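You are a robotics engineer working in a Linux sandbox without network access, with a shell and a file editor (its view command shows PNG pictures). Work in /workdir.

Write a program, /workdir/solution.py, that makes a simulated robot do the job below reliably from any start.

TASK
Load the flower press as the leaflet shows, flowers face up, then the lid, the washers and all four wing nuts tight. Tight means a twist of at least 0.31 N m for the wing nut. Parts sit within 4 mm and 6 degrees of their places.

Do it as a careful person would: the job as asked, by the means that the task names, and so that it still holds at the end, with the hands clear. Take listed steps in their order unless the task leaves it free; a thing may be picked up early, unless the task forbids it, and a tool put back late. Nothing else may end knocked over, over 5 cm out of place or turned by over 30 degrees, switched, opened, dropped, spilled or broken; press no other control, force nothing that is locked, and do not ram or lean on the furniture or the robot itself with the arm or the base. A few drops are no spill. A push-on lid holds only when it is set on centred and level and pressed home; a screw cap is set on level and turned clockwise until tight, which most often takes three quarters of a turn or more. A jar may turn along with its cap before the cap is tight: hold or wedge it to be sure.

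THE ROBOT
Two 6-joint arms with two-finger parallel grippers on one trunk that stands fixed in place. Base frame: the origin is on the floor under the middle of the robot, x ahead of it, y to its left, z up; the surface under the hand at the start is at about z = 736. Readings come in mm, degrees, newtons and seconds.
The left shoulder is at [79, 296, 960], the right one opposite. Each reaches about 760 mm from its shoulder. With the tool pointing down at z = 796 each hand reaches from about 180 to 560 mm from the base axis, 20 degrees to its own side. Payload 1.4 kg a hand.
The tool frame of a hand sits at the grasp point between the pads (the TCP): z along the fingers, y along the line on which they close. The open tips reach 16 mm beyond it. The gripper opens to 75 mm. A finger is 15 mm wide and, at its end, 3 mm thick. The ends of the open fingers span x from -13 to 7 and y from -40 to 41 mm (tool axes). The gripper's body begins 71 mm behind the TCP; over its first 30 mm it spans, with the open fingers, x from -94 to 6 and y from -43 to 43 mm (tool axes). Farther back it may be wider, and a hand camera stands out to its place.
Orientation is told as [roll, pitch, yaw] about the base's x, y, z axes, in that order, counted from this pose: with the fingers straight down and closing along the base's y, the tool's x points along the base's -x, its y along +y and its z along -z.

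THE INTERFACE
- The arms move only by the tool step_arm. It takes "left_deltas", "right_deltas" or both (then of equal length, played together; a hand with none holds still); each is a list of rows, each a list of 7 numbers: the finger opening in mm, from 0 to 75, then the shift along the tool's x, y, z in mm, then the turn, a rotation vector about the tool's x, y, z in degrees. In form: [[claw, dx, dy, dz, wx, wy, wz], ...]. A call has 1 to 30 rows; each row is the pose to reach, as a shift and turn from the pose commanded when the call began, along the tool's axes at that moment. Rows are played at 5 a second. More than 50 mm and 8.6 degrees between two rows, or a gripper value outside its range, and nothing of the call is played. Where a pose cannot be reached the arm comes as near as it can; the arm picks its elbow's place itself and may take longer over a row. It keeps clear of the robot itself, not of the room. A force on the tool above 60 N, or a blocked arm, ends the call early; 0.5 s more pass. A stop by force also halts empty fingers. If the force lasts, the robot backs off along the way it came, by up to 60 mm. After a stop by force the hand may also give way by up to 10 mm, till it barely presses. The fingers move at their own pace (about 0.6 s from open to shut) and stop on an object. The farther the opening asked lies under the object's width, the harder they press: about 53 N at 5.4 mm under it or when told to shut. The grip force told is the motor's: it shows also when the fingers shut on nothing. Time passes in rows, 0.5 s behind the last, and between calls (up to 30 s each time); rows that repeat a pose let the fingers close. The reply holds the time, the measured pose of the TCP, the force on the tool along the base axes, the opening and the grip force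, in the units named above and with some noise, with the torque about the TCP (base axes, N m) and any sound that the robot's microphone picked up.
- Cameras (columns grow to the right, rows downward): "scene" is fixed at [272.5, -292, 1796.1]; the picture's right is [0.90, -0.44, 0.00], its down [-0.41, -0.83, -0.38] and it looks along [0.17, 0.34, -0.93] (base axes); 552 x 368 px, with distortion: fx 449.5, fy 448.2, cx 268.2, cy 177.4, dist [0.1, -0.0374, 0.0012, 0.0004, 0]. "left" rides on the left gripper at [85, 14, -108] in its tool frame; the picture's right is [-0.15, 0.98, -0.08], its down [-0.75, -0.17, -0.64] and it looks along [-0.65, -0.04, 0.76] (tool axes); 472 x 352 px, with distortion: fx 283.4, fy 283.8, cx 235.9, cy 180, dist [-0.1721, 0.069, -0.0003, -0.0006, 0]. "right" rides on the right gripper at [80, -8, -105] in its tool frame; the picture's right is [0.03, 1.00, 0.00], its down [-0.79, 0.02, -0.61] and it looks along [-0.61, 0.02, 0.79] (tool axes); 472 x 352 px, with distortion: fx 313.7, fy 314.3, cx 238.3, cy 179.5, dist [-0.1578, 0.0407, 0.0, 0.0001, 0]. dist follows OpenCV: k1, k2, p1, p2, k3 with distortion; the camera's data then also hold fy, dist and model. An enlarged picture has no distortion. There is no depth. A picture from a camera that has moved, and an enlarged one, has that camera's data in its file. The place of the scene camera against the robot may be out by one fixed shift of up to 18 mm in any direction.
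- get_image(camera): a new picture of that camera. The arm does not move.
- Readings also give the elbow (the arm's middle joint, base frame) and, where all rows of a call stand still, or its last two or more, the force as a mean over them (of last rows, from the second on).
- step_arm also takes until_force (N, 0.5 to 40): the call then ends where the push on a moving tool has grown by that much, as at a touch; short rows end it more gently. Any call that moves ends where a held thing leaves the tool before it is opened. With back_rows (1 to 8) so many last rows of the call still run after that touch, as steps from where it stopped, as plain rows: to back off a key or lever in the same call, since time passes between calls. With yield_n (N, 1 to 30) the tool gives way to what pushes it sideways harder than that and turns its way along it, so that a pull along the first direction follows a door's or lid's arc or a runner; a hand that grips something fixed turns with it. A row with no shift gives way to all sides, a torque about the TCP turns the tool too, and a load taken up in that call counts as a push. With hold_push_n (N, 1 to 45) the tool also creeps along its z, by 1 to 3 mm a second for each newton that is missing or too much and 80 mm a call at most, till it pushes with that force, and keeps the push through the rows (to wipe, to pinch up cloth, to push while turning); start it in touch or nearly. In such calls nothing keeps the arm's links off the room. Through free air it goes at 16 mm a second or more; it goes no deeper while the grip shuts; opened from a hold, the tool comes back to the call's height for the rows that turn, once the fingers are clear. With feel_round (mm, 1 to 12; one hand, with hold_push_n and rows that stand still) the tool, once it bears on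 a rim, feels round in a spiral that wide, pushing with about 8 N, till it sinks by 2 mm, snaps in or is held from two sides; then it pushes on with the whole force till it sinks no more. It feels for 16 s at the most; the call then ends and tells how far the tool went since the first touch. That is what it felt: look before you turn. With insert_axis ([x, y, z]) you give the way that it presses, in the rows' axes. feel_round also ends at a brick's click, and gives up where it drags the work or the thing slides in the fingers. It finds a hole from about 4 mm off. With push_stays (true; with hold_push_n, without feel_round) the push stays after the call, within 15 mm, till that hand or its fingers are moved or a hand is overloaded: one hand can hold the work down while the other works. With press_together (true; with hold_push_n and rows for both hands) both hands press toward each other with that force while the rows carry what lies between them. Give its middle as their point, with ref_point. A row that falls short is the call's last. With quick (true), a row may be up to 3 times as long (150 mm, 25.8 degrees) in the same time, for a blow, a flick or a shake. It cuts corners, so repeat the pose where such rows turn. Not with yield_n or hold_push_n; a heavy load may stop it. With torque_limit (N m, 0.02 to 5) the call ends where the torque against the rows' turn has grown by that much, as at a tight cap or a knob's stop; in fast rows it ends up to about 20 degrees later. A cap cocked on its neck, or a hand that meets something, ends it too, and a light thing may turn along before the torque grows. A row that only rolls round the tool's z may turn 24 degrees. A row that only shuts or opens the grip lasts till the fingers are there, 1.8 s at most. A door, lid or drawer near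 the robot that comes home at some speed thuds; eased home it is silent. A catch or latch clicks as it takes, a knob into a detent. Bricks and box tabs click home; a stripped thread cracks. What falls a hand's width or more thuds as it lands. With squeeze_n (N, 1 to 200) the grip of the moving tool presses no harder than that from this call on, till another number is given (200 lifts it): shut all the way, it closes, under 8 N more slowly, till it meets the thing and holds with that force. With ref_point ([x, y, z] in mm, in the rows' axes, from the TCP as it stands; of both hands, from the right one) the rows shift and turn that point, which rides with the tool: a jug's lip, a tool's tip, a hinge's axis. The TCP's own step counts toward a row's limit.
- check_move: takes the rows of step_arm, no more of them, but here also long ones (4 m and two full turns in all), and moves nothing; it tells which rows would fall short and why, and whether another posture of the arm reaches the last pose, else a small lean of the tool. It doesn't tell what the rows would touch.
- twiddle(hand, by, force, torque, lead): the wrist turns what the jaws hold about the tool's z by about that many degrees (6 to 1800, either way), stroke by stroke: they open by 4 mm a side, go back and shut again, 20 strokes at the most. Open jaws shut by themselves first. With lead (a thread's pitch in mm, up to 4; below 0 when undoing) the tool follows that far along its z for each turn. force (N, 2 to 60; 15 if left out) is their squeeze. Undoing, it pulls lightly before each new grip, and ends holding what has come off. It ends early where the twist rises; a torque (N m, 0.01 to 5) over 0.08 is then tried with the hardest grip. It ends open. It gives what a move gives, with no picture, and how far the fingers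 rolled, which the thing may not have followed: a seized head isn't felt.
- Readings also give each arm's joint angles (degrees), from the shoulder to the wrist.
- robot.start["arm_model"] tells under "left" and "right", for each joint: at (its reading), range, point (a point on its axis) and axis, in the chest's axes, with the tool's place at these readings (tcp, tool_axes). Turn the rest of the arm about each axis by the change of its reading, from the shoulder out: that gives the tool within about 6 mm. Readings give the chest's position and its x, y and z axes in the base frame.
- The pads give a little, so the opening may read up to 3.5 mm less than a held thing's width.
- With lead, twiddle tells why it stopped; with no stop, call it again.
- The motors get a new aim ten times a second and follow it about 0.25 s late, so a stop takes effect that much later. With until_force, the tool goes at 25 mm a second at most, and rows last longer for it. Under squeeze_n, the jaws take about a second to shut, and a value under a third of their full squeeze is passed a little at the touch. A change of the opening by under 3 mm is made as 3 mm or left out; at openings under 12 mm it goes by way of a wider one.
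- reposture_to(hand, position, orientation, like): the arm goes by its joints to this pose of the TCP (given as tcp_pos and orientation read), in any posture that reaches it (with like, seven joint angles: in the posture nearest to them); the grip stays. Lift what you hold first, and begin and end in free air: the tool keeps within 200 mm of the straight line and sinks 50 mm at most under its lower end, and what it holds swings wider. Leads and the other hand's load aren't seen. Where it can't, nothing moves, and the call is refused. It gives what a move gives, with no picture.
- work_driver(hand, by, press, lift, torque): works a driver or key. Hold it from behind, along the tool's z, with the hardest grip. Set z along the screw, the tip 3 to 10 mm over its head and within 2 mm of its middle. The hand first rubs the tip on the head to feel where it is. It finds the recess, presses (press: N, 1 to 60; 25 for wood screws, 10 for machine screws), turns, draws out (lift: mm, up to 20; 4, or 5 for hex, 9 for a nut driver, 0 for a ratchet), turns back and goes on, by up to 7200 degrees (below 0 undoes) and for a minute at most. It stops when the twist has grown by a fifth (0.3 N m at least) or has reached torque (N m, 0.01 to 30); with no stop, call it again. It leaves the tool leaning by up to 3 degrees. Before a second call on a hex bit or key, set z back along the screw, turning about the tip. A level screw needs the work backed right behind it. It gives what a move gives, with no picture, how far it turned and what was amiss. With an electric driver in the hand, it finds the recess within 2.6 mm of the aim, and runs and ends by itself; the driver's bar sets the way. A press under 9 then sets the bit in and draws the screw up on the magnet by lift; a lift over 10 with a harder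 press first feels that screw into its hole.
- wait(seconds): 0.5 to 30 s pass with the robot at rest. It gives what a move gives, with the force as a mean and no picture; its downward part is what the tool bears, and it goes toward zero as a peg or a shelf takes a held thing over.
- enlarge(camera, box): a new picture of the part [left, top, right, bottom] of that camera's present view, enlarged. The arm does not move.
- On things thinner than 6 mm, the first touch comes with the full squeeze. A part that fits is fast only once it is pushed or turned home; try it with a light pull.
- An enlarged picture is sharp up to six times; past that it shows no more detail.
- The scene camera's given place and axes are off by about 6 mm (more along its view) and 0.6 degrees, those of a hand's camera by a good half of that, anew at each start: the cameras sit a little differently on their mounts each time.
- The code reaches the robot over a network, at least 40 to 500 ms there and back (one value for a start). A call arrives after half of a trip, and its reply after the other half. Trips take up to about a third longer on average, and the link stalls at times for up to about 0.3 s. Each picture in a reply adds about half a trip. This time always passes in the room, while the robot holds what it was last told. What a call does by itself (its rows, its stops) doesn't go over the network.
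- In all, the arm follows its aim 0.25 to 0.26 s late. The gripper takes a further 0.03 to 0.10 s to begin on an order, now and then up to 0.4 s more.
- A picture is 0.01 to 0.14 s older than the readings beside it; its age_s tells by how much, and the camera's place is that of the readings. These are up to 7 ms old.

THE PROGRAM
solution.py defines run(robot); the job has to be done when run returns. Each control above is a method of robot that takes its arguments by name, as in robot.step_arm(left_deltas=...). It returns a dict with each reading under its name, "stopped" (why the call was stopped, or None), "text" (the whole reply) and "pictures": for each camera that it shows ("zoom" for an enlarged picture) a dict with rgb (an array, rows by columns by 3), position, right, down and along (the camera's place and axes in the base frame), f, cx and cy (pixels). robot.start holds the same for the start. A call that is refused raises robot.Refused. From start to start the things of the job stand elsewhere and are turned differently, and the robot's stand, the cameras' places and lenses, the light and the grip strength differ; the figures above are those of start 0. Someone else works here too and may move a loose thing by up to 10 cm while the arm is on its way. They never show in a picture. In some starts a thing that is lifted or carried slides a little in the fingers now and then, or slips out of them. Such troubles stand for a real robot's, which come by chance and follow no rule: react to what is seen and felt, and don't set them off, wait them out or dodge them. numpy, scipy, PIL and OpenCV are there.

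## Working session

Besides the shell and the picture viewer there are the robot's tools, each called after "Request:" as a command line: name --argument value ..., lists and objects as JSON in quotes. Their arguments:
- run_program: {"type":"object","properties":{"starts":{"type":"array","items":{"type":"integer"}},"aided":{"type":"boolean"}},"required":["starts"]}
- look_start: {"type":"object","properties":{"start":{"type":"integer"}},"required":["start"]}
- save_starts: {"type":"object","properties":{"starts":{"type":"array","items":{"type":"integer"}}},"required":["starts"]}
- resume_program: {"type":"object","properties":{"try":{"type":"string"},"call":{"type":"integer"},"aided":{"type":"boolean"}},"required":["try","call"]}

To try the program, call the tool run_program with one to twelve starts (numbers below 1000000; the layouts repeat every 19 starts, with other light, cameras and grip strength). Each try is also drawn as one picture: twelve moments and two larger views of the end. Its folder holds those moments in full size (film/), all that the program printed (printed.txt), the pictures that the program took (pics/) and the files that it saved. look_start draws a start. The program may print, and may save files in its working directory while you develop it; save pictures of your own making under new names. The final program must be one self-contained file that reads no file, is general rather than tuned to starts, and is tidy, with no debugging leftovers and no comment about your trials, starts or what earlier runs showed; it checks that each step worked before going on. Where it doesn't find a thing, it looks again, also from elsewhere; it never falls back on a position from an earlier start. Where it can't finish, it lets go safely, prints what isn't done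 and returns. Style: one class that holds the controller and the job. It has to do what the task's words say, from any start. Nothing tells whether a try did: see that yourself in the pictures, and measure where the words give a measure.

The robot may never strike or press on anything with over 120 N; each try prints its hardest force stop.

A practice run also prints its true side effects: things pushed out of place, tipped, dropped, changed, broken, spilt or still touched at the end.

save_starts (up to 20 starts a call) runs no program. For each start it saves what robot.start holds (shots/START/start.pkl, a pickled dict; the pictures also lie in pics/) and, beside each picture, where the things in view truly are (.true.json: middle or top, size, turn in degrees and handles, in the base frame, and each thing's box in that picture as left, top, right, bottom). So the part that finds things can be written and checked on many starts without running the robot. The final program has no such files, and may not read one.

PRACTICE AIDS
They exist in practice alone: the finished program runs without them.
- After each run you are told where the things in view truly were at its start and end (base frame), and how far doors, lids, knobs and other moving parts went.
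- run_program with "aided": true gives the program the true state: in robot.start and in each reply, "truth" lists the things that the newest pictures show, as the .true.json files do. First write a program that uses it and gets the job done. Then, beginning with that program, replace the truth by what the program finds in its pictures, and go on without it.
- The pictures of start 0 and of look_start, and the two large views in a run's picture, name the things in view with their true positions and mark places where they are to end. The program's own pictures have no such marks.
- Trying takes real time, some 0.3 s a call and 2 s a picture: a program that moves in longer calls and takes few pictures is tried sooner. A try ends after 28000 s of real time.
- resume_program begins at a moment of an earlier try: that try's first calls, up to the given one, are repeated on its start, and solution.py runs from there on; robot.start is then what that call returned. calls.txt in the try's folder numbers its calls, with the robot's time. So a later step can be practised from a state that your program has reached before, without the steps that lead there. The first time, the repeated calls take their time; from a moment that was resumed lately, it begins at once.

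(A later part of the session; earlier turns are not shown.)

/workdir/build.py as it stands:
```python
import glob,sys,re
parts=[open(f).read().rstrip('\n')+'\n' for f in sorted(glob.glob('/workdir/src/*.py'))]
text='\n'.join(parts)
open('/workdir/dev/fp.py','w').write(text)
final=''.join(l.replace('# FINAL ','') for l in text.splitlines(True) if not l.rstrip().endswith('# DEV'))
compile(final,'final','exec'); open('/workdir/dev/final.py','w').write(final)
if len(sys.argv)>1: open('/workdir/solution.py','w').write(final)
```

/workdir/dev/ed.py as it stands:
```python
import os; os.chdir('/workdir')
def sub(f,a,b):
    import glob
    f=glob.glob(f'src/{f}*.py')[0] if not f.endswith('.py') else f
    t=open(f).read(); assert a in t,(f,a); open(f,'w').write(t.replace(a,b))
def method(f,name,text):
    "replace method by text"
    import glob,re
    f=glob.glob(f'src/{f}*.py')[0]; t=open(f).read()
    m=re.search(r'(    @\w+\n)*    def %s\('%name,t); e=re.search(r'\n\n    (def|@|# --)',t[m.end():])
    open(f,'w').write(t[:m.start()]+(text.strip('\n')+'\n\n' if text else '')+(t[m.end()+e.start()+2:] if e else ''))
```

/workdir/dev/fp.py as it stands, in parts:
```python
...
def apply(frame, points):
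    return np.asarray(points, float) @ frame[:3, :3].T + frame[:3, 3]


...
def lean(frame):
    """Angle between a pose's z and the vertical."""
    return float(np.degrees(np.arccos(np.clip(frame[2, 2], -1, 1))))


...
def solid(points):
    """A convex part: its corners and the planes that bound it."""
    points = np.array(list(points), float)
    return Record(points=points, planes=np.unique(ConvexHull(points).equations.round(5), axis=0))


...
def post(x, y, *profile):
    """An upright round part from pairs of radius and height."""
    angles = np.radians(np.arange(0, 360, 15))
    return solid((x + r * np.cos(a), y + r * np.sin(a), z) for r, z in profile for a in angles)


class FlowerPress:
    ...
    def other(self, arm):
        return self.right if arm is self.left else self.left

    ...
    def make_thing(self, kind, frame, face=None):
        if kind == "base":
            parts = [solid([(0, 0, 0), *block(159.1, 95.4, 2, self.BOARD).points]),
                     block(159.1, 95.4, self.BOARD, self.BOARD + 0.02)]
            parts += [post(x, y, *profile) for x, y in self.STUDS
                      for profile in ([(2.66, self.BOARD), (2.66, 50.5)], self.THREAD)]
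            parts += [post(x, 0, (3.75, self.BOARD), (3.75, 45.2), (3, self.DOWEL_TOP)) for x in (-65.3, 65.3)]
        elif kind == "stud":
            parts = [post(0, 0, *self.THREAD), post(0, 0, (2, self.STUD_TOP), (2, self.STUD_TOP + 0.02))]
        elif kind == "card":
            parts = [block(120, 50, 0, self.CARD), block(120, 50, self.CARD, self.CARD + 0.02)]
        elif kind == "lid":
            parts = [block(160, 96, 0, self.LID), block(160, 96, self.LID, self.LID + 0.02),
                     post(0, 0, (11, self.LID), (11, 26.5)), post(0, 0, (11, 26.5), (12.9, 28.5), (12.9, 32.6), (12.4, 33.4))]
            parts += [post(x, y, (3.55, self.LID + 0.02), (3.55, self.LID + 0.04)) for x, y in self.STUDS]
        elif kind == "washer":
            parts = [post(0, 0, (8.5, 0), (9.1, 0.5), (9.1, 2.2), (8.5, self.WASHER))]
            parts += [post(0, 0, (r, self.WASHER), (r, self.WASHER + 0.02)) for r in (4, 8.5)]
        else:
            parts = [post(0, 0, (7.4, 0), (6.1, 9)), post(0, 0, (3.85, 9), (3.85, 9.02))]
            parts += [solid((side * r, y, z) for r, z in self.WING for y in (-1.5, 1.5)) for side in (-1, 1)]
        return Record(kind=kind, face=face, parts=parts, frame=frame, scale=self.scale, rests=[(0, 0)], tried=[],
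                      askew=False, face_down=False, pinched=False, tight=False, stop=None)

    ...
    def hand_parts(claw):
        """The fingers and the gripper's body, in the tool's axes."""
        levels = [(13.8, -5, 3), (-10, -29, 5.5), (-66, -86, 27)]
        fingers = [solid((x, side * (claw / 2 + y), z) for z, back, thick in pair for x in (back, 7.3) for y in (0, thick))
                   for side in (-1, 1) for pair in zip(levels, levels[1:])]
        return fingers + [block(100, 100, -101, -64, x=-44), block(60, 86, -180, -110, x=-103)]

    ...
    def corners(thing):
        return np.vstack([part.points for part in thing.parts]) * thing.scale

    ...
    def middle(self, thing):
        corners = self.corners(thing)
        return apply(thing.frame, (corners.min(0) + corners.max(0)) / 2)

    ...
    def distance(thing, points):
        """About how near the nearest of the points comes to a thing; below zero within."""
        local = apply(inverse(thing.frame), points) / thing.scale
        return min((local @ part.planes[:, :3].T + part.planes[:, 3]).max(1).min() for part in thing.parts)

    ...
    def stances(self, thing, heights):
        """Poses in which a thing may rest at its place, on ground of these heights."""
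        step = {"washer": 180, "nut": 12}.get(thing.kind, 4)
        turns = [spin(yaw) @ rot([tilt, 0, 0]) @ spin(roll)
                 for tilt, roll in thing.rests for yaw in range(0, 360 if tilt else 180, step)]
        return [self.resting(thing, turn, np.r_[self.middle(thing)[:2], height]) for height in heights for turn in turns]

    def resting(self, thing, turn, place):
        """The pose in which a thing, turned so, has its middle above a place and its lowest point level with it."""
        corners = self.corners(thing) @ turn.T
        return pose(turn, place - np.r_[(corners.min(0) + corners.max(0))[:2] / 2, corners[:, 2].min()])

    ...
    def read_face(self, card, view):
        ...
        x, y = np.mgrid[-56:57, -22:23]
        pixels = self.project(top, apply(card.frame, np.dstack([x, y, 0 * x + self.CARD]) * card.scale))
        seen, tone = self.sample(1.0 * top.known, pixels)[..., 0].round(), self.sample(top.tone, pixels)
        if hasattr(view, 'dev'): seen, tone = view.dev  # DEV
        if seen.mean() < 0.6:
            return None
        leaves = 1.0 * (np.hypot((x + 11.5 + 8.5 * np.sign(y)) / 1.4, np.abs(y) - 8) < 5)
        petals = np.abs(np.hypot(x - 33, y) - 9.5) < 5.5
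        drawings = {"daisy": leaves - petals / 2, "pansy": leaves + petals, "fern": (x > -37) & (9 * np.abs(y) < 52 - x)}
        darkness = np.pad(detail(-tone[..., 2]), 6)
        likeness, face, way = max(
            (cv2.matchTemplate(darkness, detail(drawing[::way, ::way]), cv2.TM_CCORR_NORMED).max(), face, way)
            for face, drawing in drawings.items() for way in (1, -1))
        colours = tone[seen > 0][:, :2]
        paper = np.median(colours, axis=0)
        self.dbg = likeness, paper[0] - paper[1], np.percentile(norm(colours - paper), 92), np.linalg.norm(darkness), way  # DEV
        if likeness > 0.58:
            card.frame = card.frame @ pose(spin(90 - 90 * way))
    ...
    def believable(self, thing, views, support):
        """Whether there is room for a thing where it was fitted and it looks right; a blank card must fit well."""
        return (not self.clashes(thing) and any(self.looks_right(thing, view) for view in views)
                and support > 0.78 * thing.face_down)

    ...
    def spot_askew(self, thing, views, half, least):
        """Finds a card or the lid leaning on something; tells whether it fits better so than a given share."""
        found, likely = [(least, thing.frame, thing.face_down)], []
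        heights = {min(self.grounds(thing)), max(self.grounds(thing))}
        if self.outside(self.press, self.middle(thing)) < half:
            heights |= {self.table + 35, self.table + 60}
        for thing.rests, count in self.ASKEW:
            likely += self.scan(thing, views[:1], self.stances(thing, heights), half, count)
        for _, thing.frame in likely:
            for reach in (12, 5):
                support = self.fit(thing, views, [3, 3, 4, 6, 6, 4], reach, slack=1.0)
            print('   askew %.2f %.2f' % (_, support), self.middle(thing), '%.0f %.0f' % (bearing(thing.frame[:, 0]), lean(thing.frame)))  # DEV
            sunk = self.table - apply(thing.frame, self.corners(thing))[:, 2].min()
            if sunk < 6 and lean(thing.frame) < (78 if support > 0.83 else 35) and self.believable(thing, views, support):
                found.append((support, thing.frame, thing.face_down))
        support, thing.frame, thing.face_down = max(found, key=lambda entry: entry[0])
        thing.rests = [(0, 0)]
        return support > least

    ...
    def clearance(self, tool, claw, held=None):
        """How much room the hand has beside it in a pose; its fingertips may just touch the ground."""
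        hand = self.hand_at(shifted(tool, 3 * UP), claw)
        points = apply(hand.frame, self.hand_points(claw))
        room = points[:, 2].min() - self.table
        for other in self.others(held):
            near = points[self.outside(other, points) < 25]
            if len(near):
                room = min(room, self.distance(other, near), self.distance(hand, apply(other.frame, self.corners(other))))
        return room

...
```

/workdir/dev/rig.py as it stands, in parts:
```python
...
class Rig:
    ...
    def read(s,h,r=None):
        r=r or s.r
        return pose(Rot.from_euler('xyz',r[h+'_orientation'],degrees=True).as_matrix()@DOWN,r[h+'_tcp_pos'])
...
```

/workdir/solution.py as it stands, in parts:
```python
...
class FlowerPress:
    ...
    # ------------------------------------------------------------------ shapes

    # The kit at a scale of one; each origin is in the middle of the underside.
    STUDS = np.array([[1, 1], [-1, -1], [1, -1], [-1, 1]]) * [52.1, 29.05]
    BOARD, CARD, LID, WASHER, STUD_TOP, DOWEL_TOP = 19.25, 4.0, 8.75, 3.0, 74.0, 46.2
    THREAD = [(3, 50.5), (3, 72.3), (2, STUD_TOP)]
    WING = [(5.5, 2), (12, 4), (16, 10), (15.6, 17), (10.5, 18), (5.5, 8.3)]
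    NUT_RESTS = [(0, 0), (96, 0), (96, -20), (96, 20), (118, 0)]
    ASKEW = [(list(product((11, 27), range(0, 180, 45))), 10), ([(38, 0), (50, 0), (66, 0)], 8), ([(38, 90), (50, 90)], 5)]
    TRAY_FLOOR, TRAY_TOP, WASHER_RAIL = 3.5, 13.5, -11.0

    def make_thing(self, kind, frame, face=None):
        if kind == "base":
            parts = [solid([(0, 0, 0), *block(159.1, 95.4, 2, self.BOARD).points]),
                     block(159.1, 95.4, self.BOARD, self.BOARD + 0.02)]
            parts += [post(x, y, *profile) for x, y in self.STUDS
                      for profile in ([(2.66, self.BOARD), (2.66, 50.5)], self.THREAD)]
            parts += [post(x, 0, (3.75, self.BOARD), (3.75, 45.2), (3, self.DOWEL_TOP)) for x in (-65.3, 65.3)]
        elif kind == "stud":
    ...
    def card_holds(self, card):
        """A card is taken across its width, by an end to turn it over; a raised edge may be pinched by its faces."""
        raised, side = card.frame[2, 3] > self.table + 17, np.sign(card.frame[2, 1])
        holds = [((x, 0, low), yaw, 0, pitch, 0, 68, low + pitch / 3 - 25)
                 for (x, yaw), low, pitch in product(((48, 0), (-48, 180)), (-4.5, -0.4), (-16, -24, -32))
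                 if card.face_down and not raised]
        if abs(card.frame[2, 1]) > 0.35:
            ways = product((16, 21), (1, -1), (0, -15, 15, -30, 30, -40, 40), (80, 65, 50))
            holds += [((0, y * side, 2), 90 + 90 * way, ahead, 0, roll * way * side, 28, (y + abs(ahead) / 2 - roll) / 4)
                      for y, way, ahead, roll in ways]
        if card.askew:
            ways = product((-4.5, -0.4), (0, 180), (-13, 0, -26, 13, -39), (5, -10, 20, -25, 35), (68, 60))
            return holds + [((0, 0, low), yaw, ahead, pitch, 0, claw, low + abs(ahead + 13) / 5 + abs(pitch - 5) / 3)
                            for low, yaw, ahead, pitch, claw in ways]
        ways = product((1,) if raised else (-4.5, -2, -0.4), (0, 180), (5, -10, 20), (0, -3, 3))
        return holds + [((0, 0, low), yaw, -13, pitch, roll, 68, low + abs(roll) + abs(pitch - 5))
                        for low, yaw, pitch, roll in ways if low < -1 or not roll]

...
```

```bash
cd /workdir && sed -n 1900,2361p solution.py
```

```text
        raise RuntimeError(f"the {face or kind} could not be set on the press")

    def deliver(self, arm, part, seat):
        """Takes the held part to a seat; tells whether it sits there, and else looks where it has got to."""
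        part.seat = seat
        lowered = self.lower_onto_studs(arm, part)
        if not lowered and self.shut(arm, part) > 1.5:
            self.put_down(arm, part.taken_at)
            self.find_press()
            return False
        self.let_go(arm)
        last = part.frame
        arrived = norm(gap(last, self.press.frame @ part.seat)[:2]) < 15
        looks = (self.sits(arm, part, yaw) for yaw in (None, 0, 90))
        if arrived and (any(looks) if lowered or part.kind != "card" else all(looks)):
            return True
        part.frame, part.tried = last, []
        self.find_again(part, 50, arm)
        return False

    def lower_onto_studs(self, arm, part):
        """Threads the held part past the tips of the studs and dowels; tells whether it got to its seat."""
        release = part.seat[2, 3] + {"card": 4.5, "washer": 5.5}.get(part.kind, 0.0)
        gates = np.multiply([self.STUD_TOP] + [self.DOWEL_TOP] * (part.kind == "card"), self.scale)
        if not self.approach(arm, part, gates[0]):
            return False
        self.move(arm, self.over_seat(part, gates[0] + 10), step=5)
        for gate, probes in zip(gates, (self.PROBES, [None] + self.PROBES)):
            if not any(self.pass_gate(arm, part, gate, max(gate - 9, release), probe) for probe in probes):
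                return False
        if release < gates[-1] - 10:
            self.bring(arm, part, release, 1.2)
        return True

    def approach(self, arm, part, height):
        """Carries the held part to where the press shows past it; tells whether both are seen there."""
        for _ in range(4):
            before = self.press.frame
            self.travel(arm, self.lookout(arm, part, height))
            self.anchor(arm)
            part.frame = self.hand(arm) @ part.grip
            if not self.still_holds(arm):
                return False
            if not self.see_press(arm):
                self.find_press()
            elif norm(gap(self.press.frame, before)) < 6:
                self.press.sighted = self.press.frame
                return self.see_both(arm, part, height)
        return False

    def line_up(self, arm, part, gate, aside):
        """Brings the held part just above tips of a height; returns how far off it stays, or None if it is lost."""
        off, damping = np.zeros(6), 0.0
        for _ in range(5):
            if not self.still_holds(arm):
                return None
            self.bring(arm, part, gate + 2, 0.4, aside - damping * np.r_[off[:2], 0])
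            if not self.see_both(arm, part, gate):
                return None
            before, off = off, gap(self.over_seat(part, gate + 2, aside) @ part.grip, part.frame)
            damping = 0.4 * (off[:2] @ before[:2] < 0)
            if norm(off[:2]) + abs(off[5]) * (part.kind in ("card", "lid")) < (0.9 if part.kind == "card" else 0.6):
                break
        return np.r_[off[:2], 0]

    def pass_gate(self, arm, part, gate, below, probe):
        """Lowers the held part, lined up anew if a probe is given; tells whether it went past tips of a height."""
        aside = np.zeros(3)
        if probe is None:
            self.bring(arm, part, gate + 2, 0.4)
        else:
            aside = spin(bearing(self.hand(arm)[:, 0])) @ np.r_[probe, 0]
            off = self.line_up(arm, part, gate, aside)
            if off is None:
                return False
            aside -= off / 2
        self.bring(arm, part, max(gate - 1.5, below), 0.55, aside)
        self.bring(arm, part, below, 1.5, aside)
        if part.kind == "lid" and (self.hand(arm) - self.over_seat(part, below))[2, 3] > 5:
            tool = self.over_seat(part, below, aside)
            stirs = [np.r_[spin(45 * k)[:, 0] * (1 + k / 12), 0, 0, np.sin(1.3 * k) * k / 15] for k in range(25)]
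            self.move(arm, *(nudged(tool, stir) for stir in stirs), tool)
        if not self.see_both(arm, part, gate):
            return False
        corners = apply(inverse(self.press.frame) @ part.frame, part.parts[0].points * [1, 1, 0] * part.scale)
        height = corners[:, 2].max() if part.kind == "card" else corners[:, 2].mean()
        centred = norm(corners.mean(0)[:2] - part.seat[:2, 3]) < 2 + (probe is None)
        if height < gate - 4 or (centred and height < below + 2.5):
            return True
        self.bring(arm, part, gate + 4, 2, aside)
        return False

    def over_seat(self, part, height, aside=(0, 0, 0)):
        """The tool's pose that has the held part at a height above the press's foot."""
        frame = shifted(self.press.frame @ part.seat, aside + UP * (height - part.seat[2, 3]))
        return frame @ inverse(part.grip)

    def bring(self, arm, part, height, within, aside=(0, 0, 0)):
        goal = self.over_seat(part, height, aside)
        if norm(gap(goal, self.hand(arm))[:3]) > 5:
            self.move(arm, goal, step=2.5)
        angle = within * np.array([1.5, 1.5, 0.8]) if part.kind in ("card", "lid") else 2.5
        self.settle(arm, goal, part.grip[:3, 3], (within, within, max(within, 0.8)), angle, int(1.7 / within ** 2) + 1)

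    def lookout(self, arm, part, height):
        """A pose near the one over the seat from which the camera sees the studs past the held part."""
        studs = self.STUDS * self.scale if part.kind in ("card", "lid") else [part.seat[:2, 3]]
        marks = apply(self.press.frame, [(x + dx, y + dy, z * self.scale) for (x, y), dx, dy, z
                                         in product(studs, (-3, 3), (-3, 3), (60, 68, 75))])
        lens, choices = self.lenses[arm.name], []
        for x, y, z in product(*[(0, -12, 12, -40, 40, -60, 60)] * 2, (10, 22)) if part.kind != "card" else [(0, 0, 10)]:
            tool = self.over_seat(part, height + z, self.press.frame[:3, :3] @ [x, y, 0])
            view = Record(rgb=lens["rgb"], f=lens["f"], centre=np.array([lens["cx"], lens["cy"]]),
                          frame=tool @ arm.mount, tool=tool, opening=self.opening(arm))
            part.frame = tool @ part.grip
            seen = self.in_sight(view, marks) & ~self.hides(part, view.frame[:3, 3], marks, 1)
            choices.append((seen.mean() - norm([x, y, z]) / 200 - (self.solve(arm, tool)[1] < 3), tool))
        return max(choices, key=lambda pair: pair[0])[1]

    def see_both(self, arm, part, height):
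        """Measures the held part and the press in the same pictures; tells whether the part is still held."""
        large = part.kind in ("card", "lid")
        part.frame, target = self.hand(arm) @ part.grip, self.over_seat(part, height - 6) @ part.grip
        views = [self.look(arm, np.vstack([self.around(apply(frame, (x, 0, 0)), 40 if large else 20)
                                           for frame in (part.frame, target)])) for x in ((-55, 55) if large else (0,))]
        if not self.see_held(arm, views):
            return False
        if part.kind == "lid":
            self.press.frame = self.press.sighted
            self.fit(self.press, views + [self.look(arm)], [0.7, 0.7, 0.2, 0, 0, 0.15], 2.5)
        elif not self.see_press(arm):
            return False
        elif large:
            self.fit(self.press, views, [1, 1, 0.2, 0, 0, 0], 2)
        else:
            stud = self.make_thing("stud", self.press.frame @ pose(None, part.seat[:3, 3] * [1, 1, 0]))
            support = self.fit(stud, views, [0.6, 0.6, 0, 0, 0, 0], 2)
            if support > 0.5:
                part.seat = pose(part.seat, [*apply(inverse(self.press.frame), stud.frame[:3, 3])[:2], part.seat[2, 3]])
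        return True

    def see_press(self, arm):
        """Follows the press in a wide picture; tells whether it is still about where it was.

        Behind a held card or lid too little of it shows to tell its turn.
        """
        view, last = self.look(arm), self.press.frame
        turn = {"card": 0.0, "lid": 0.1}.get(arm.held and arm.held.kind, 2.0)
        if self.fit(self.press, [view], [3, 3, 0.2 + 0.4 * turn, 0, 0, turn], 6) > 0.66 + 0.03 * turn:
            self.press.frame[2, 3] = np.clip(self.press.frame[2, 3], self.table - 2, self.table + 2)
            return True
        self.press.frame = last
        return turn > 1 and self.spot(self.press, [view]) > 0

    def sits(self, arm, part, yaw):
        """Whether a part that was let go lies on its seat, seen from where the hand is or with it at a yaw."""
        part.frame = self.press.frame @ part.seat
        if yaw is None:
            self.move(arm, self.raised(arm, self.hand(arm)))
        else:
            self.peer(arm, self.middle(part), 240, yaw, 24)
        if not (self.see_press(arm) or self.inspect(arm, self.press, 40 if yaw is None else 110)):
            return False
        part.frame = seat = self.press.frame @ part.seat
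        if part.kind == "nut":
            return self.see_nut(arm, part)
        view = self.close_up(arm, part, 12)
        support = self.fit(part, [view], [1.5, 1.5, 0.5, 1, 2, 2], 4)
        there = support > 0.66 and self.looks_right(part, view) and not part.face_down
        off = gap(part.frame, seat)
        return there and norm(off[:3]) < 3.5 and lean(part.frame) < (9 if part.kind == "washer" else 3)

    # ------------------------------------------------------------------ turning the nuts

    STARTED, SNUG = 65.0, 60.3  # height of a nut when set on its stud, and just short of its washer
    WEIGHT = 13.0  # N with which the turning hand holds the press down
    TIGHT = 0.88  # N m to be read at the end: the reading includes the friction of the wrist and of the washer

    def see_nut(self, arm, nut):
        """Measures a nut's turn, and its height against the stud's tip; tells whether it is on the stud."""
        nut.frame = self.press.frame @ nut.seat
        view, found = self.close_up(arm, nut, 6), []
        for yaw in sorted(range(-90, 90, 15), key=abs):
            nut.frame = self.press.frame @ nut.seat @ pose(spin(yaw))
            found.append((self.fit(nut, [view], [1, 1, 0, 0, 0, 6], 3), nut.frame))
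            if found[-1][0] > 0.82:
                break
        support, nut.frame = max(found, key=lambda pair: pair[0])
        if support < 0.68 or not self.looks_right(nut, view):
            return False
        seen, stud = nut.frame, self.make_thing("stud", self.press.frame @ pose(None, nut.seat[:3, 3] * [1, 1, 0]))
        nut.seat = pose(inverse(self.press.frame) @ seen, np.minimum(nut.seat[:3, 3], self.STARTED * self.scale))
        nut.frame = self.press.frame @ nut.seat
        if self.fit(stud, [view], [0.7, 0.7, 0, 0, 0, 0], 1.5) < 0.5:
            return False
        ray = seen[:3, 3] + 9 * UP - view.frame[:3, 3]
        nut.frame = shifted(seen, ray * ((stud.frame - seen)[:2, 3] @ ray[:2]) / (ray[:2] @ ray[:2]))
        seat = inverse(self.press.frame) @ nut.frame
        if norm(self.STUDS * self.scale - seat[:2, 3]).min() > 3:
            return False
        nut.seat = seat
        return True

    def astride(self, nut, yaw, height=0):
        """The tool's pose with a finger on either side of a nut's hub."""
        return self.aimed(apply(self.press.frame, nut.seat[:3, 3]) + height * UP, yaw, point=(0, 0, 18.5))

    def sweep(self, arm, nut):
        """The yaws from which and to which a hand can turn a nut."""
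        def limit(step):
            yaws = bearing(self.press.frame[:3, 3] - arm.shoulder) + step * np.arange(60)
            return next((yaw for yaw in yaws if self.solve(arm, self.astride(nut, yaw + step))[1] < 6), yaws[0])

        return limit(3), limit(-3)

    def wind(self, arm, start, goal, pace):
        """Link angles along a straight move in which the hand turns the way that its wrist allows."""
        facing = bearing(goal[:3, 3] - arm.shoulder)
        turn = wrap(bearing(-start[:, 0]) - facing) - wrap(bearing(-goal[:, 0]) - facing)
        back = np.r_[(start - goal)[:3, 3], 0, 0, turn]
        shares = np.linspace(1, 0, int(np.abs(back).max() / pace) + 2)[1:]
        return [self.solve(arm, nudged(goal, back * share))[0] for share in shares]

    def bracing(self, arm):
        """The tool's pose with shut fingers beside the end of the press, which then cannot turn along with a nut."""
        frame = self.press.frame @ pose(spin(90 - 90 * arm.side * np.sign(self.press.frame[1, 0])))
        place = apply(frame, np.array([58, -48, 56]) * self.scale - [0, 4.5, 0])
        slant = np.clip(wrap((83 if arm is self.left else -58) - bearing(frame[:, 0])), -45, -3)
        return self.aimed(place, bearing(frame[:, 0]) + slant, -50, point=(7, 0, 16))

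    def yielding(self, arm):
        """The way in which a hand's end of the press goes when the press turns along with a nut."""
        return -self.press.frame[:3, 1] * arm.side * np.sign(self.press.frame[1, 0])

    def brace(self, arm):
        goal = self.bracing(arm)
        if norm(gap(goal, self.hand(arm))[:3]) > 15:
            self.travel(arm, shifted(goal, 12 * self.yielding(arm)), 0)
        if norm(gap(goal, self.hand(arm))[:3]) > 3:
            self.move(arm, goal, step=3)

    def arm_for(self, nut):
        return self.left if nut.seat[0, 3] * self.press.frame[1, 0] > 0 else self.right

    def can_turn(self, nut, braced):
        """Whether the press stands so that a nut can be given half a turn, if need be against the other hand."""
        arm, other = self.arm_for(nut), self.other(self.arm_for(nut))
        crosswise = abs(wrap(bearing(self.press.frame[:, 0]) - 100, 180)) < 23
        if braced and not (crosswise and self.solve(other, self.bracing(other))[1] > 3):
            return False
        return np.subtract(*self.sweep(arm, nut)) > 192

    def hover(self, nut, braced):
        """Winds an open hand back above a nut and looks; returns the arm and the yaws of its next stroke,
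        or None if no nut is there."""
        for _ in range(6):
            if not self.can_turn(nut, braced):
                self.shift_press(self.turning_site(), lambda: self.can_turn(nut, braced))
            arm = self.arm_for(nut)
            if braced:
                self.brace(self.other(arm))
            elif not self.other(arm).parked:
                self.park(self.other(arm))
            most, last = self.sweep(arm, nut)
            wings = most + 15 - (most + 15 - bearing((self.press.frame @ nut.seat)[:, 0])) % 180
            here, above = self.hand(arm), self.astride(nut, min(wings, most), 20)
            if norm(gap(above, here)[:2]) < 75 and lean(here) > 170:
                lifted = shifted(here, UP * (above - here)[2, 3])
                self.drive(arm, self.line(arm, here, lifted, 10) + self.wind(arm, lifted, above, 20), 42)
            else:
                self.cross(arm, above, 42)
                self.anchor(arm)
            if not (self.see_press(arm) and self.see_nut(arm, nut)):
                self.find_press()
                continue
            wings += wrap(bearing(nut.frame[:, 0]) - wings, 180)
            if wings < most + 18 and norm(gap(self.astride(nut, min(wings, most), 20), above)) < 12:
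                return arm, min(wings, most), last
        self.fitted = [part for part in self.fitted if part is not nut]
        return None

    def take_hub(self, arm, nut, yaw):
        """Grips a nut across its hub; tells whether the fingers are as far apart as the hub is wide."""
        self.move(arm, self.astride(nut, yaw, 17), self.astride(nut, yaw), step=6)
        self.settle(arm, self.astride(nut, yaw), (0, 0, 14), within=1.0, angle=2, tries=3)
        self.grip(arm, 0, squeeze_n=200)
        return 11 < self.opening(arm) / self.scale < 15.5

    def turn_to(self, arm, nut, yaw, pace):
        """Turns the gripped nut until the hand is at a yaw; returns the twist that is felt then."""
        self.drive(arm, self.wind(arm, self.hand(arm), self.astride(nut, yaw), pace))
        nut.seat = pose(spin(yaw - bearing(self.press.frame[:, 0])), nut.seat[:3, 3])
        return self.now[arm.name + "_ft_torque"][2]

    def bear(self, arm, weight, twist=0.0):
        """Lets the hand on a nut hold the press down, and take up a twist together with the hand that braces."""
        push, rows = self.yielding(self.other(arm)) * twist / 0.12, {}
        arm.load, self.other(arm).load = np.r_[push - weight * UP, -twist * UP], np.r_[-push, 0, 0, 0]
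        for each in self.arms:
            aim = self.chain(each, np.clip(each.q + self.friction(each, each.q)[1], *(each.range + [0.3, -0.3]).T))[0]
            tools = [nudged(each.aim, gap(aim, each.aim) * share) for share in (0.35, 0.7, 1)]
            rows[each.name + "_deltas"] = [self.row(each, each.claw, tool) for tool in tools]
            each.aim = aim
        self.play(quick=True, **rows)

    def run_down(self, nut):
        """Screws a nut down until it is about to meet its washer."""
        for _ in range(30):
            stroke, twist = self.hover(nut, braced=False), 0.0
            if not stroke or nut.seat[2, 3] < self.SNUG * self.scale:
                return
            arm, first, last = stroke
            if self.take_hub(arm, nut, first):
                self.bear(arm, self.WEIGHT)
                twist = self.turn_to(arm, nut, last, 13)
                self.bear(arm, 0)
            self.grip(arm, 42, 2)
            if twist > 0.22:
                return
        raise RuntimeError("a wing nut does not go down its stud")

    def tighten(self, nut):
        """Turns a nut on in ever shorter steps, until it is down on its washer and its twist counts as tight."""
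        peak, stops = 0.0 if nut.stop is None else 0.3, 0
        for _ in range(16):
            stroke = self.hover(nut, braced=True)
            if not stroke:
                return
            arm, yaw, last = stroke
            if self.take_hub(arm, nut, yaw):
                while yaw > last and peak < self.TIGHT:
                    if not arm.load.any() or peak - 0.2 > -arm.load[5]:
                        self.bear(arm, self.WEIGHT, max(peak - 0.12, 0))
                    yaw = max(last, yaw - np.clip(43 - 70 * peak, 6, 43))
                    peak = max(peak, self.turn_to(arm, nut, yaw, 7))
                self.bear(arm, 0)
            self.grip(arm, 42, 2)
            if peak >= self.TIGHT:
                nut.tight = nut.seat[2, 3] < (self.SNUG + 0.7 + stops) * self.scale
                peak, stops = 0.3, stops + 1
                if nut.tight or stops > 2:
                    return self.note_stop(arm, nut)
        raise RuntimeError("a wing nut does not get tight")

    def note_stop(self, arm, nut):
        """Notes how far a nut has been turned; its wings trail the fingers by a little at most."""
        self.move(arm, shifted(self.hand(arm), 20 * UP), step=10)
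        nut.seat = nut.seat @ pose(spin(20))
        seen = self.see_press(arm) and self.see_nut(arm, nut)
        fingers = bearing((inverse(self.press.frame) @ self.hand(arm))[:, 0])
        trail = wrap(bearing(nut.seat[:, 0]) - fingers, 180)
        nut.stop = fingers + (trail if seen and -10 < trail < 32 else 24)

    def check_nuts(self):
        """Looks whether the tightened nuts have stayed as they were; one that has not counts as slack again."""
        arm = min(self.arms, key=lambda arm: arm.claw)
        unseen = [nut for nut in self.on_press("nut") if nut.tight]
        for yaw in (0, 90, 45):
            if unseen:
                self.peer(arm, self.middle(self.press) + 20 * UP, 220, yaw, 24)
                if not self.see_press(arm):
                    self.find_press()
                unseen = [nut for nut in unseen if not self.see_nut(arm, nut)]
        for nut in self.on_press("nut"):
            if nut.tight:
                nut.tight = -25 < wrap(bearing(nut.seat[:, 0]) - nut.stop, 180) < 5
        for nut in unseen:
            nut.tight = False

    # ------------------------------------------------------------------ the job

    def get_to_know(self):
        self.faces = self.read_leaflet()
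        kinds = ["lid", "card", "base", "nut"]
        for rows in ((490,), (330, 560)):
            if len(self.loose("tray")) < 2 or any(map(self.lacks, kinds)):
                self.take_stock(kinds, rows)
        if not self.loose("base") or len(self.loose("tray")) < 2:
            raise RuntimeError("the press and its two trays were not found")
        self.press = self.loose("base")[0]
        self.parts_tray, *_, self.card_tray = sorted(self.loose("tray"), key=lambda tray: tray.frame[1, 3])
        self.tray_home = self.card_tray.frame

    def arrange(self):
        def placed():
            off = gap(site, self.press.frame)
            return norm(off[:2]) < 25 and abs(wrap(off[5], 180)) < 10

        site = self.loading_site()
        self.shift_tray(self.tray_berth(site))
        for _ in range(3):
            self.shift_press(site, placed)
            self.shift_tray(self.tray_berth(self.press.frame))
            if self.measure_press():
                return
        raise RuntimeError("the press could not be measured")

    def load_cards(self):
        for number, face in enumerate(self.faces):
            if number >= len(self.on_press("card")):
                self.install("card", (0, 0, self.BOARD + number * self.CARD), face)
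        self.shift_tray(self.tray_home)

    def on_press(self, kind):
        return [part for part in self.fitted if part.kind == kind]

    def fill_studs(self, kind, height):
        """Sets a part of a kind on each stud that has none."""
        for stud in self.STUDS:
            if all(norm(part.seat[:2, 3] - stud) > 20 for part in self.on_press(kind)):
                self.install(kind, (*stud, height))

    def close_press(self):
        stack = self.BOARD + len(self.faces) * self.CARD
        self.install("lid", (0, 0, stack))
        self.fill_studs("washer", stack + self.LID)

    def slack_nuts(self, axis):
        """The nuts on the press that are not yet tight, the farthest along an axis first."""
        nuts = [nut for nut in self.on_press("nut") if not nut.tight]
        return sorted(nuts, key=lambda nut: -(self.press.frame @ nut.seat)[axis, 3])

    def fasten(self):
        """Sets the nuts on, runs them all down and then tightens them, until all four have stayed tight."""
        for _ in range(7):
            self.fill_studs("nut", self.STARTED)
            for nut in self.slack_nuts(0):
                if nut.stop is None:
                    self.run_down(nut)
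            for nut in self.slack_nuts(1):
                self.tighten(nut)
            self.check_nuts()
            if sum(nut.tight for nut in self.on_press("nut")) == len(self.STUDS):
                return
        raise RuntimeError("a wing nut does not stay tight")

    def withdraw(self):
        """Sets down what is still held and takes both hands clear."""
        for arm in sorted(self.arms, key=lambda arm: (arm.held is not None, -lean(self.hand(arm)))):
            if arm.held:
                self.put_down(arm, arm.held.taken_at)
            elif arm.claw == 0 and self.opening(arm) > 1.2:
                self.let_go(arm)
            self.park(arm)

    def do_job(self):
        steps = [(self.calibrate, "measuring the arms"), (self.get_to_know, "finding the parts"),
                 (self.arrange, "bringing the work within reach"), (self.load_cards, "stacking the cards"),
                 (self.close_press, "putting on the lid and the washers"), (self.fasten, "tightening the wing nuts")]
        try:
            while steps:
                steps[0][0]()
                steps.pop(0)
            print("The press is loaded and its four wing nuts are tight.")
        except (RuntimeError, ValueError, self.robot.Refused) as trouble:
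            print(f"Stopped because {trouble}. Not done: {', '.join(name for _, name in steps)}.")
        with suppress(self.robot.Refused):
            self.withdraw()


def run(robot):
    FlowerPress(robot).do_job()
```

```bash
cd /workdir && python3 - <<'E'
import sys
sys.path.insert(0,'/workdir/dev')
from ed import *
sub('35','''    ASKEW = [(list(product((11, 27), range(0, 180, 45))), 10), ([(38, 0), (50, 0), (66, 0)], 8), ([(38, 90), (50, 90)], 5)]
''','''    ASKEW = [(list(product((11, 27), range(0, 180, 45))), 10), ([(38, 0), (50, 0), (66, 0)], 8),
             ([(38, 90), (50, 90)], 5)]
''')
E
rm -rf src_039; cp -r src src_039; python3 build.py x; awk 'length>120{print FILENAME": "FNR": "length}' solution.py; python3 - <<'E'
import ast,re
src=open('/workdir/solution.py').read()
t=ast.parse(src)
# unused methods / constants
names=[n.name for n in ast.walk(t) if isinstance(n,ast.FunctionDef)]
for n in set(names):
    if len(re.findall(r'\b'+n+r'\b',src))<2: print('unused fn',n)
for n in set(re.findall(r'\b[A-Z][A-Z_]{2,}\b',src)):
    if len(re.findall(r'\b'+n+r'\b',src))<2 and 'cv2.'+n not in src: print('unused const',n)
for f in ast.walk(t):
    if isinstance(f,ast.FunctionDef):
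        st={n.id for n in ast.walk(f) if isinstance(n,ast.Name) and isinstance(n.ctx,ast.Store)}|{a.arg for a in f.args.args}
        ld={n.id for n in ast.walk(f) if isinstance(n,ast.Name) and isinstance(n.ctx,ast.Load)}
        u=st-ld-{'_','self'}
        if u: print(f.name,u)
attrs=set(re.findall(r'\.(\w+)\s*(?:=[^=]|,)',src))
for a in attrs:
    if len(re.findall(r'\b'+a+r'\b',src))<2: print('attr once',a)
E
grep -n "DEV\|print(\|open(" solution.py; ls STOP 2>/dev/null; df -h /workdir | tail -1; du -sh /workdir
```

```text
solution.py: 559: 126
solution.py: 588: 123
solution.py: 1180: 121
solution.py: 1226: 121
solution.py: 1294: 122
solution.py: 1386: 122
solution.py: 1437: 121
solution.py: 2011: 121
unused fn __init__
unused fn run
attr once 09
attr once 085
attr once RETR_EXTERNAL
attr once MORPH_OPEN
attr once DIST_L2
attr once MORPH_ELLIPSE
1667:            edge = self.footprint(card, flat)
1723:    def footprint(self, thing, frame):
1737:            prints = np.array([self.footprint(thing, frame) for frame in poses])
1786:        return min(self.outside(thing, self.footprint(self.press, site)).min() for thing in fixed)
1816:            edge = self.footprint(tray, frame)
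1827:            off = norm(self.footprint(tray, goal) - self.footprint(tray, tray.frame)).max()
2354:            print("The press is loaded and its four wing nuts are tight.")
2356:            print(f"Stopped because {trouble}. Not done: {', '.join(name for _, name in steps)}.")
/dev/vda        252G   14G   68G  17% /
13G	/workdir
```

```bash
cd /workdir && python3 - <<'E'
import sys
sys.path.insert(0,'/workdir/dev')
from ed import *
sub('35','''                     post(0, 0, (11, self.LID), (11, 26.5)), post(0, 0, (11, 26.5), (12.9, 28.5), (12.9, 32.6), (12.4, 33.4))]
''','''                     post(0, 0, (11, self.LID), (11, 26.5)),
                     post(0, 0, (11, 26.5), (12.9, 28.5), (12.9, 32.6), (12.4, 33.4))]
''')
sub('35','''        fingers = [solid((x, side * (claw / 2 + y), z) for z, back, thick in pair for x in (back, 7.3) for y in (0, thick))
''','''        fingers = [solid((x, side * (claw / 2 + y), z) for z, back, thick in pair
                         for x in (back, 7.3) for y in (0, thick))
''')
sub('55','''        return [self.resting(thing, turn, np.r_[self.middle(thing)[:2], height]) for height in heights for turn in turns]
''','''        place = self.middle(thing)[:2]
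        return [self.resting(thing, turn, np.r_[place, height]) for height in heights for turn in turns]
''')
sub('55','''        drawings = {"daisy": leaves - petals / 2, "pansy": leaves + petals, "fern": (x > -37) & (9 * np.abs(y) < 52 - x)}
''','''        frond = (x > -37) & (9 * np.abs(y) < 52 - x)
        drawings = {"daisy": leaves - petals / 2, "pansy": leaves + petals, "fern": frond}
''')
sub('55','''            if sunk < 6 and lean(thing.frame) < (78 if support > 0.83 else 35) and self.believable(thing, views, support):
''','''            steepest = 78 if support > 0.83 else 35
            if sunk < 6 and lean(thing.frame) < steepest and self.believable(thing, views, support):
''')
sub('60','''                room = min(room, self.distance(other, near), self.distance(hand, apply(other.frame, self.corners(other))))
''','''                corners = apply(other.frame, self.corners(other))
                room = min(room, self.distance(other, near), self.distance(hand, corners))
''')
sub('80','''        for x, y, z in product(*[(0, -12, 12, -40, 40, -60, 60)] * 2, (10, 22)) if part.kind != "card" else [(0, 0, 10)]:
''','''        steps = (0, -12, 12, -40, 40, -60, 60)
        for x, y, z in [(0, 0, 10)] if part.kind == "card" else product(steps, steps, (10, 22)):
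''')
E
rm -rf src_039; cp -r src src_039; python3 build.py x; awk 'length>120{print FILENAME": "FNR": "length}' solution.py; python3 -c "import sys; sys.path.insert(0,'/workdir'); import solution"; grep -n "# FINAL" -r src; grep -c "# DEV" dev/fp.py; grep "# DEV" dev/fp.py | grep -v "self.log\|self.mark\|print" | head -20
```

```text
solution.py: 1443: 121
src/90_job.py:49:        # FINAL self.install("lid", (0, 0, stack))
41
            self.last = (slope, miss, share, near, clear)  # DEV
        self.tries = len(found)  # DEV
        self.dbg = found  # DEV
        if hasattr(view, 'dev'): seen, tone = view.dev  # DEV
        self.dbg = likeness, paper[0] - paper[1], np.percentile(norm(colours - paper), 92), np.linalg.norm(darkness), way  # DEV
        self.dbg = blue  # DEV
                    self.tell(arm, nut)  # DEV
        if not self.on_press("lid"):  # DEV
          self.install("lid", (0, 0, stack))  # DEV
```

```bash
cd /workdir && python3 - <<'E'
import sys
sys.path.insert(0,'/workdir/dev')
from ed import *
sub('60','''            holds += [((0, y * side, 2), 90 + 90 * way, ahead, 0, roll * way * side, 28, (y + abs(ahead) / 2 - roll) / 4)
                      for y, way, ahead, roll in ways]
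''','''            holds += [((0, y * side, 2), 90 + 90 * way, ahead, 0, roll * way * side, 28,
                       (y + abs(ahead) / 2 - roll) / 4) for y, way, ahead, roll in ways]
''')
E
rm -rf src_039; cp -r src src_039; python3 build.py x; awk 'length>120{print FILENAME": "FNR": "length}' solution.py; grep -n -A6 "def close_press" solution.py; cp solution.py solution_039.py
```

```text
2320:    def close_press(self):
2321-        stack = self.BOARD + len(self.faces) * self.CARD
2322-        self.install("lid", (0, 0, stack))
2323-        self.fill_studs("washer", stack + self.LID)
2324-
2325-    def slack_nuts(self, axis):
2326-        """The nuts on the press that are not yet tight, the farthest along an axis first."""
```

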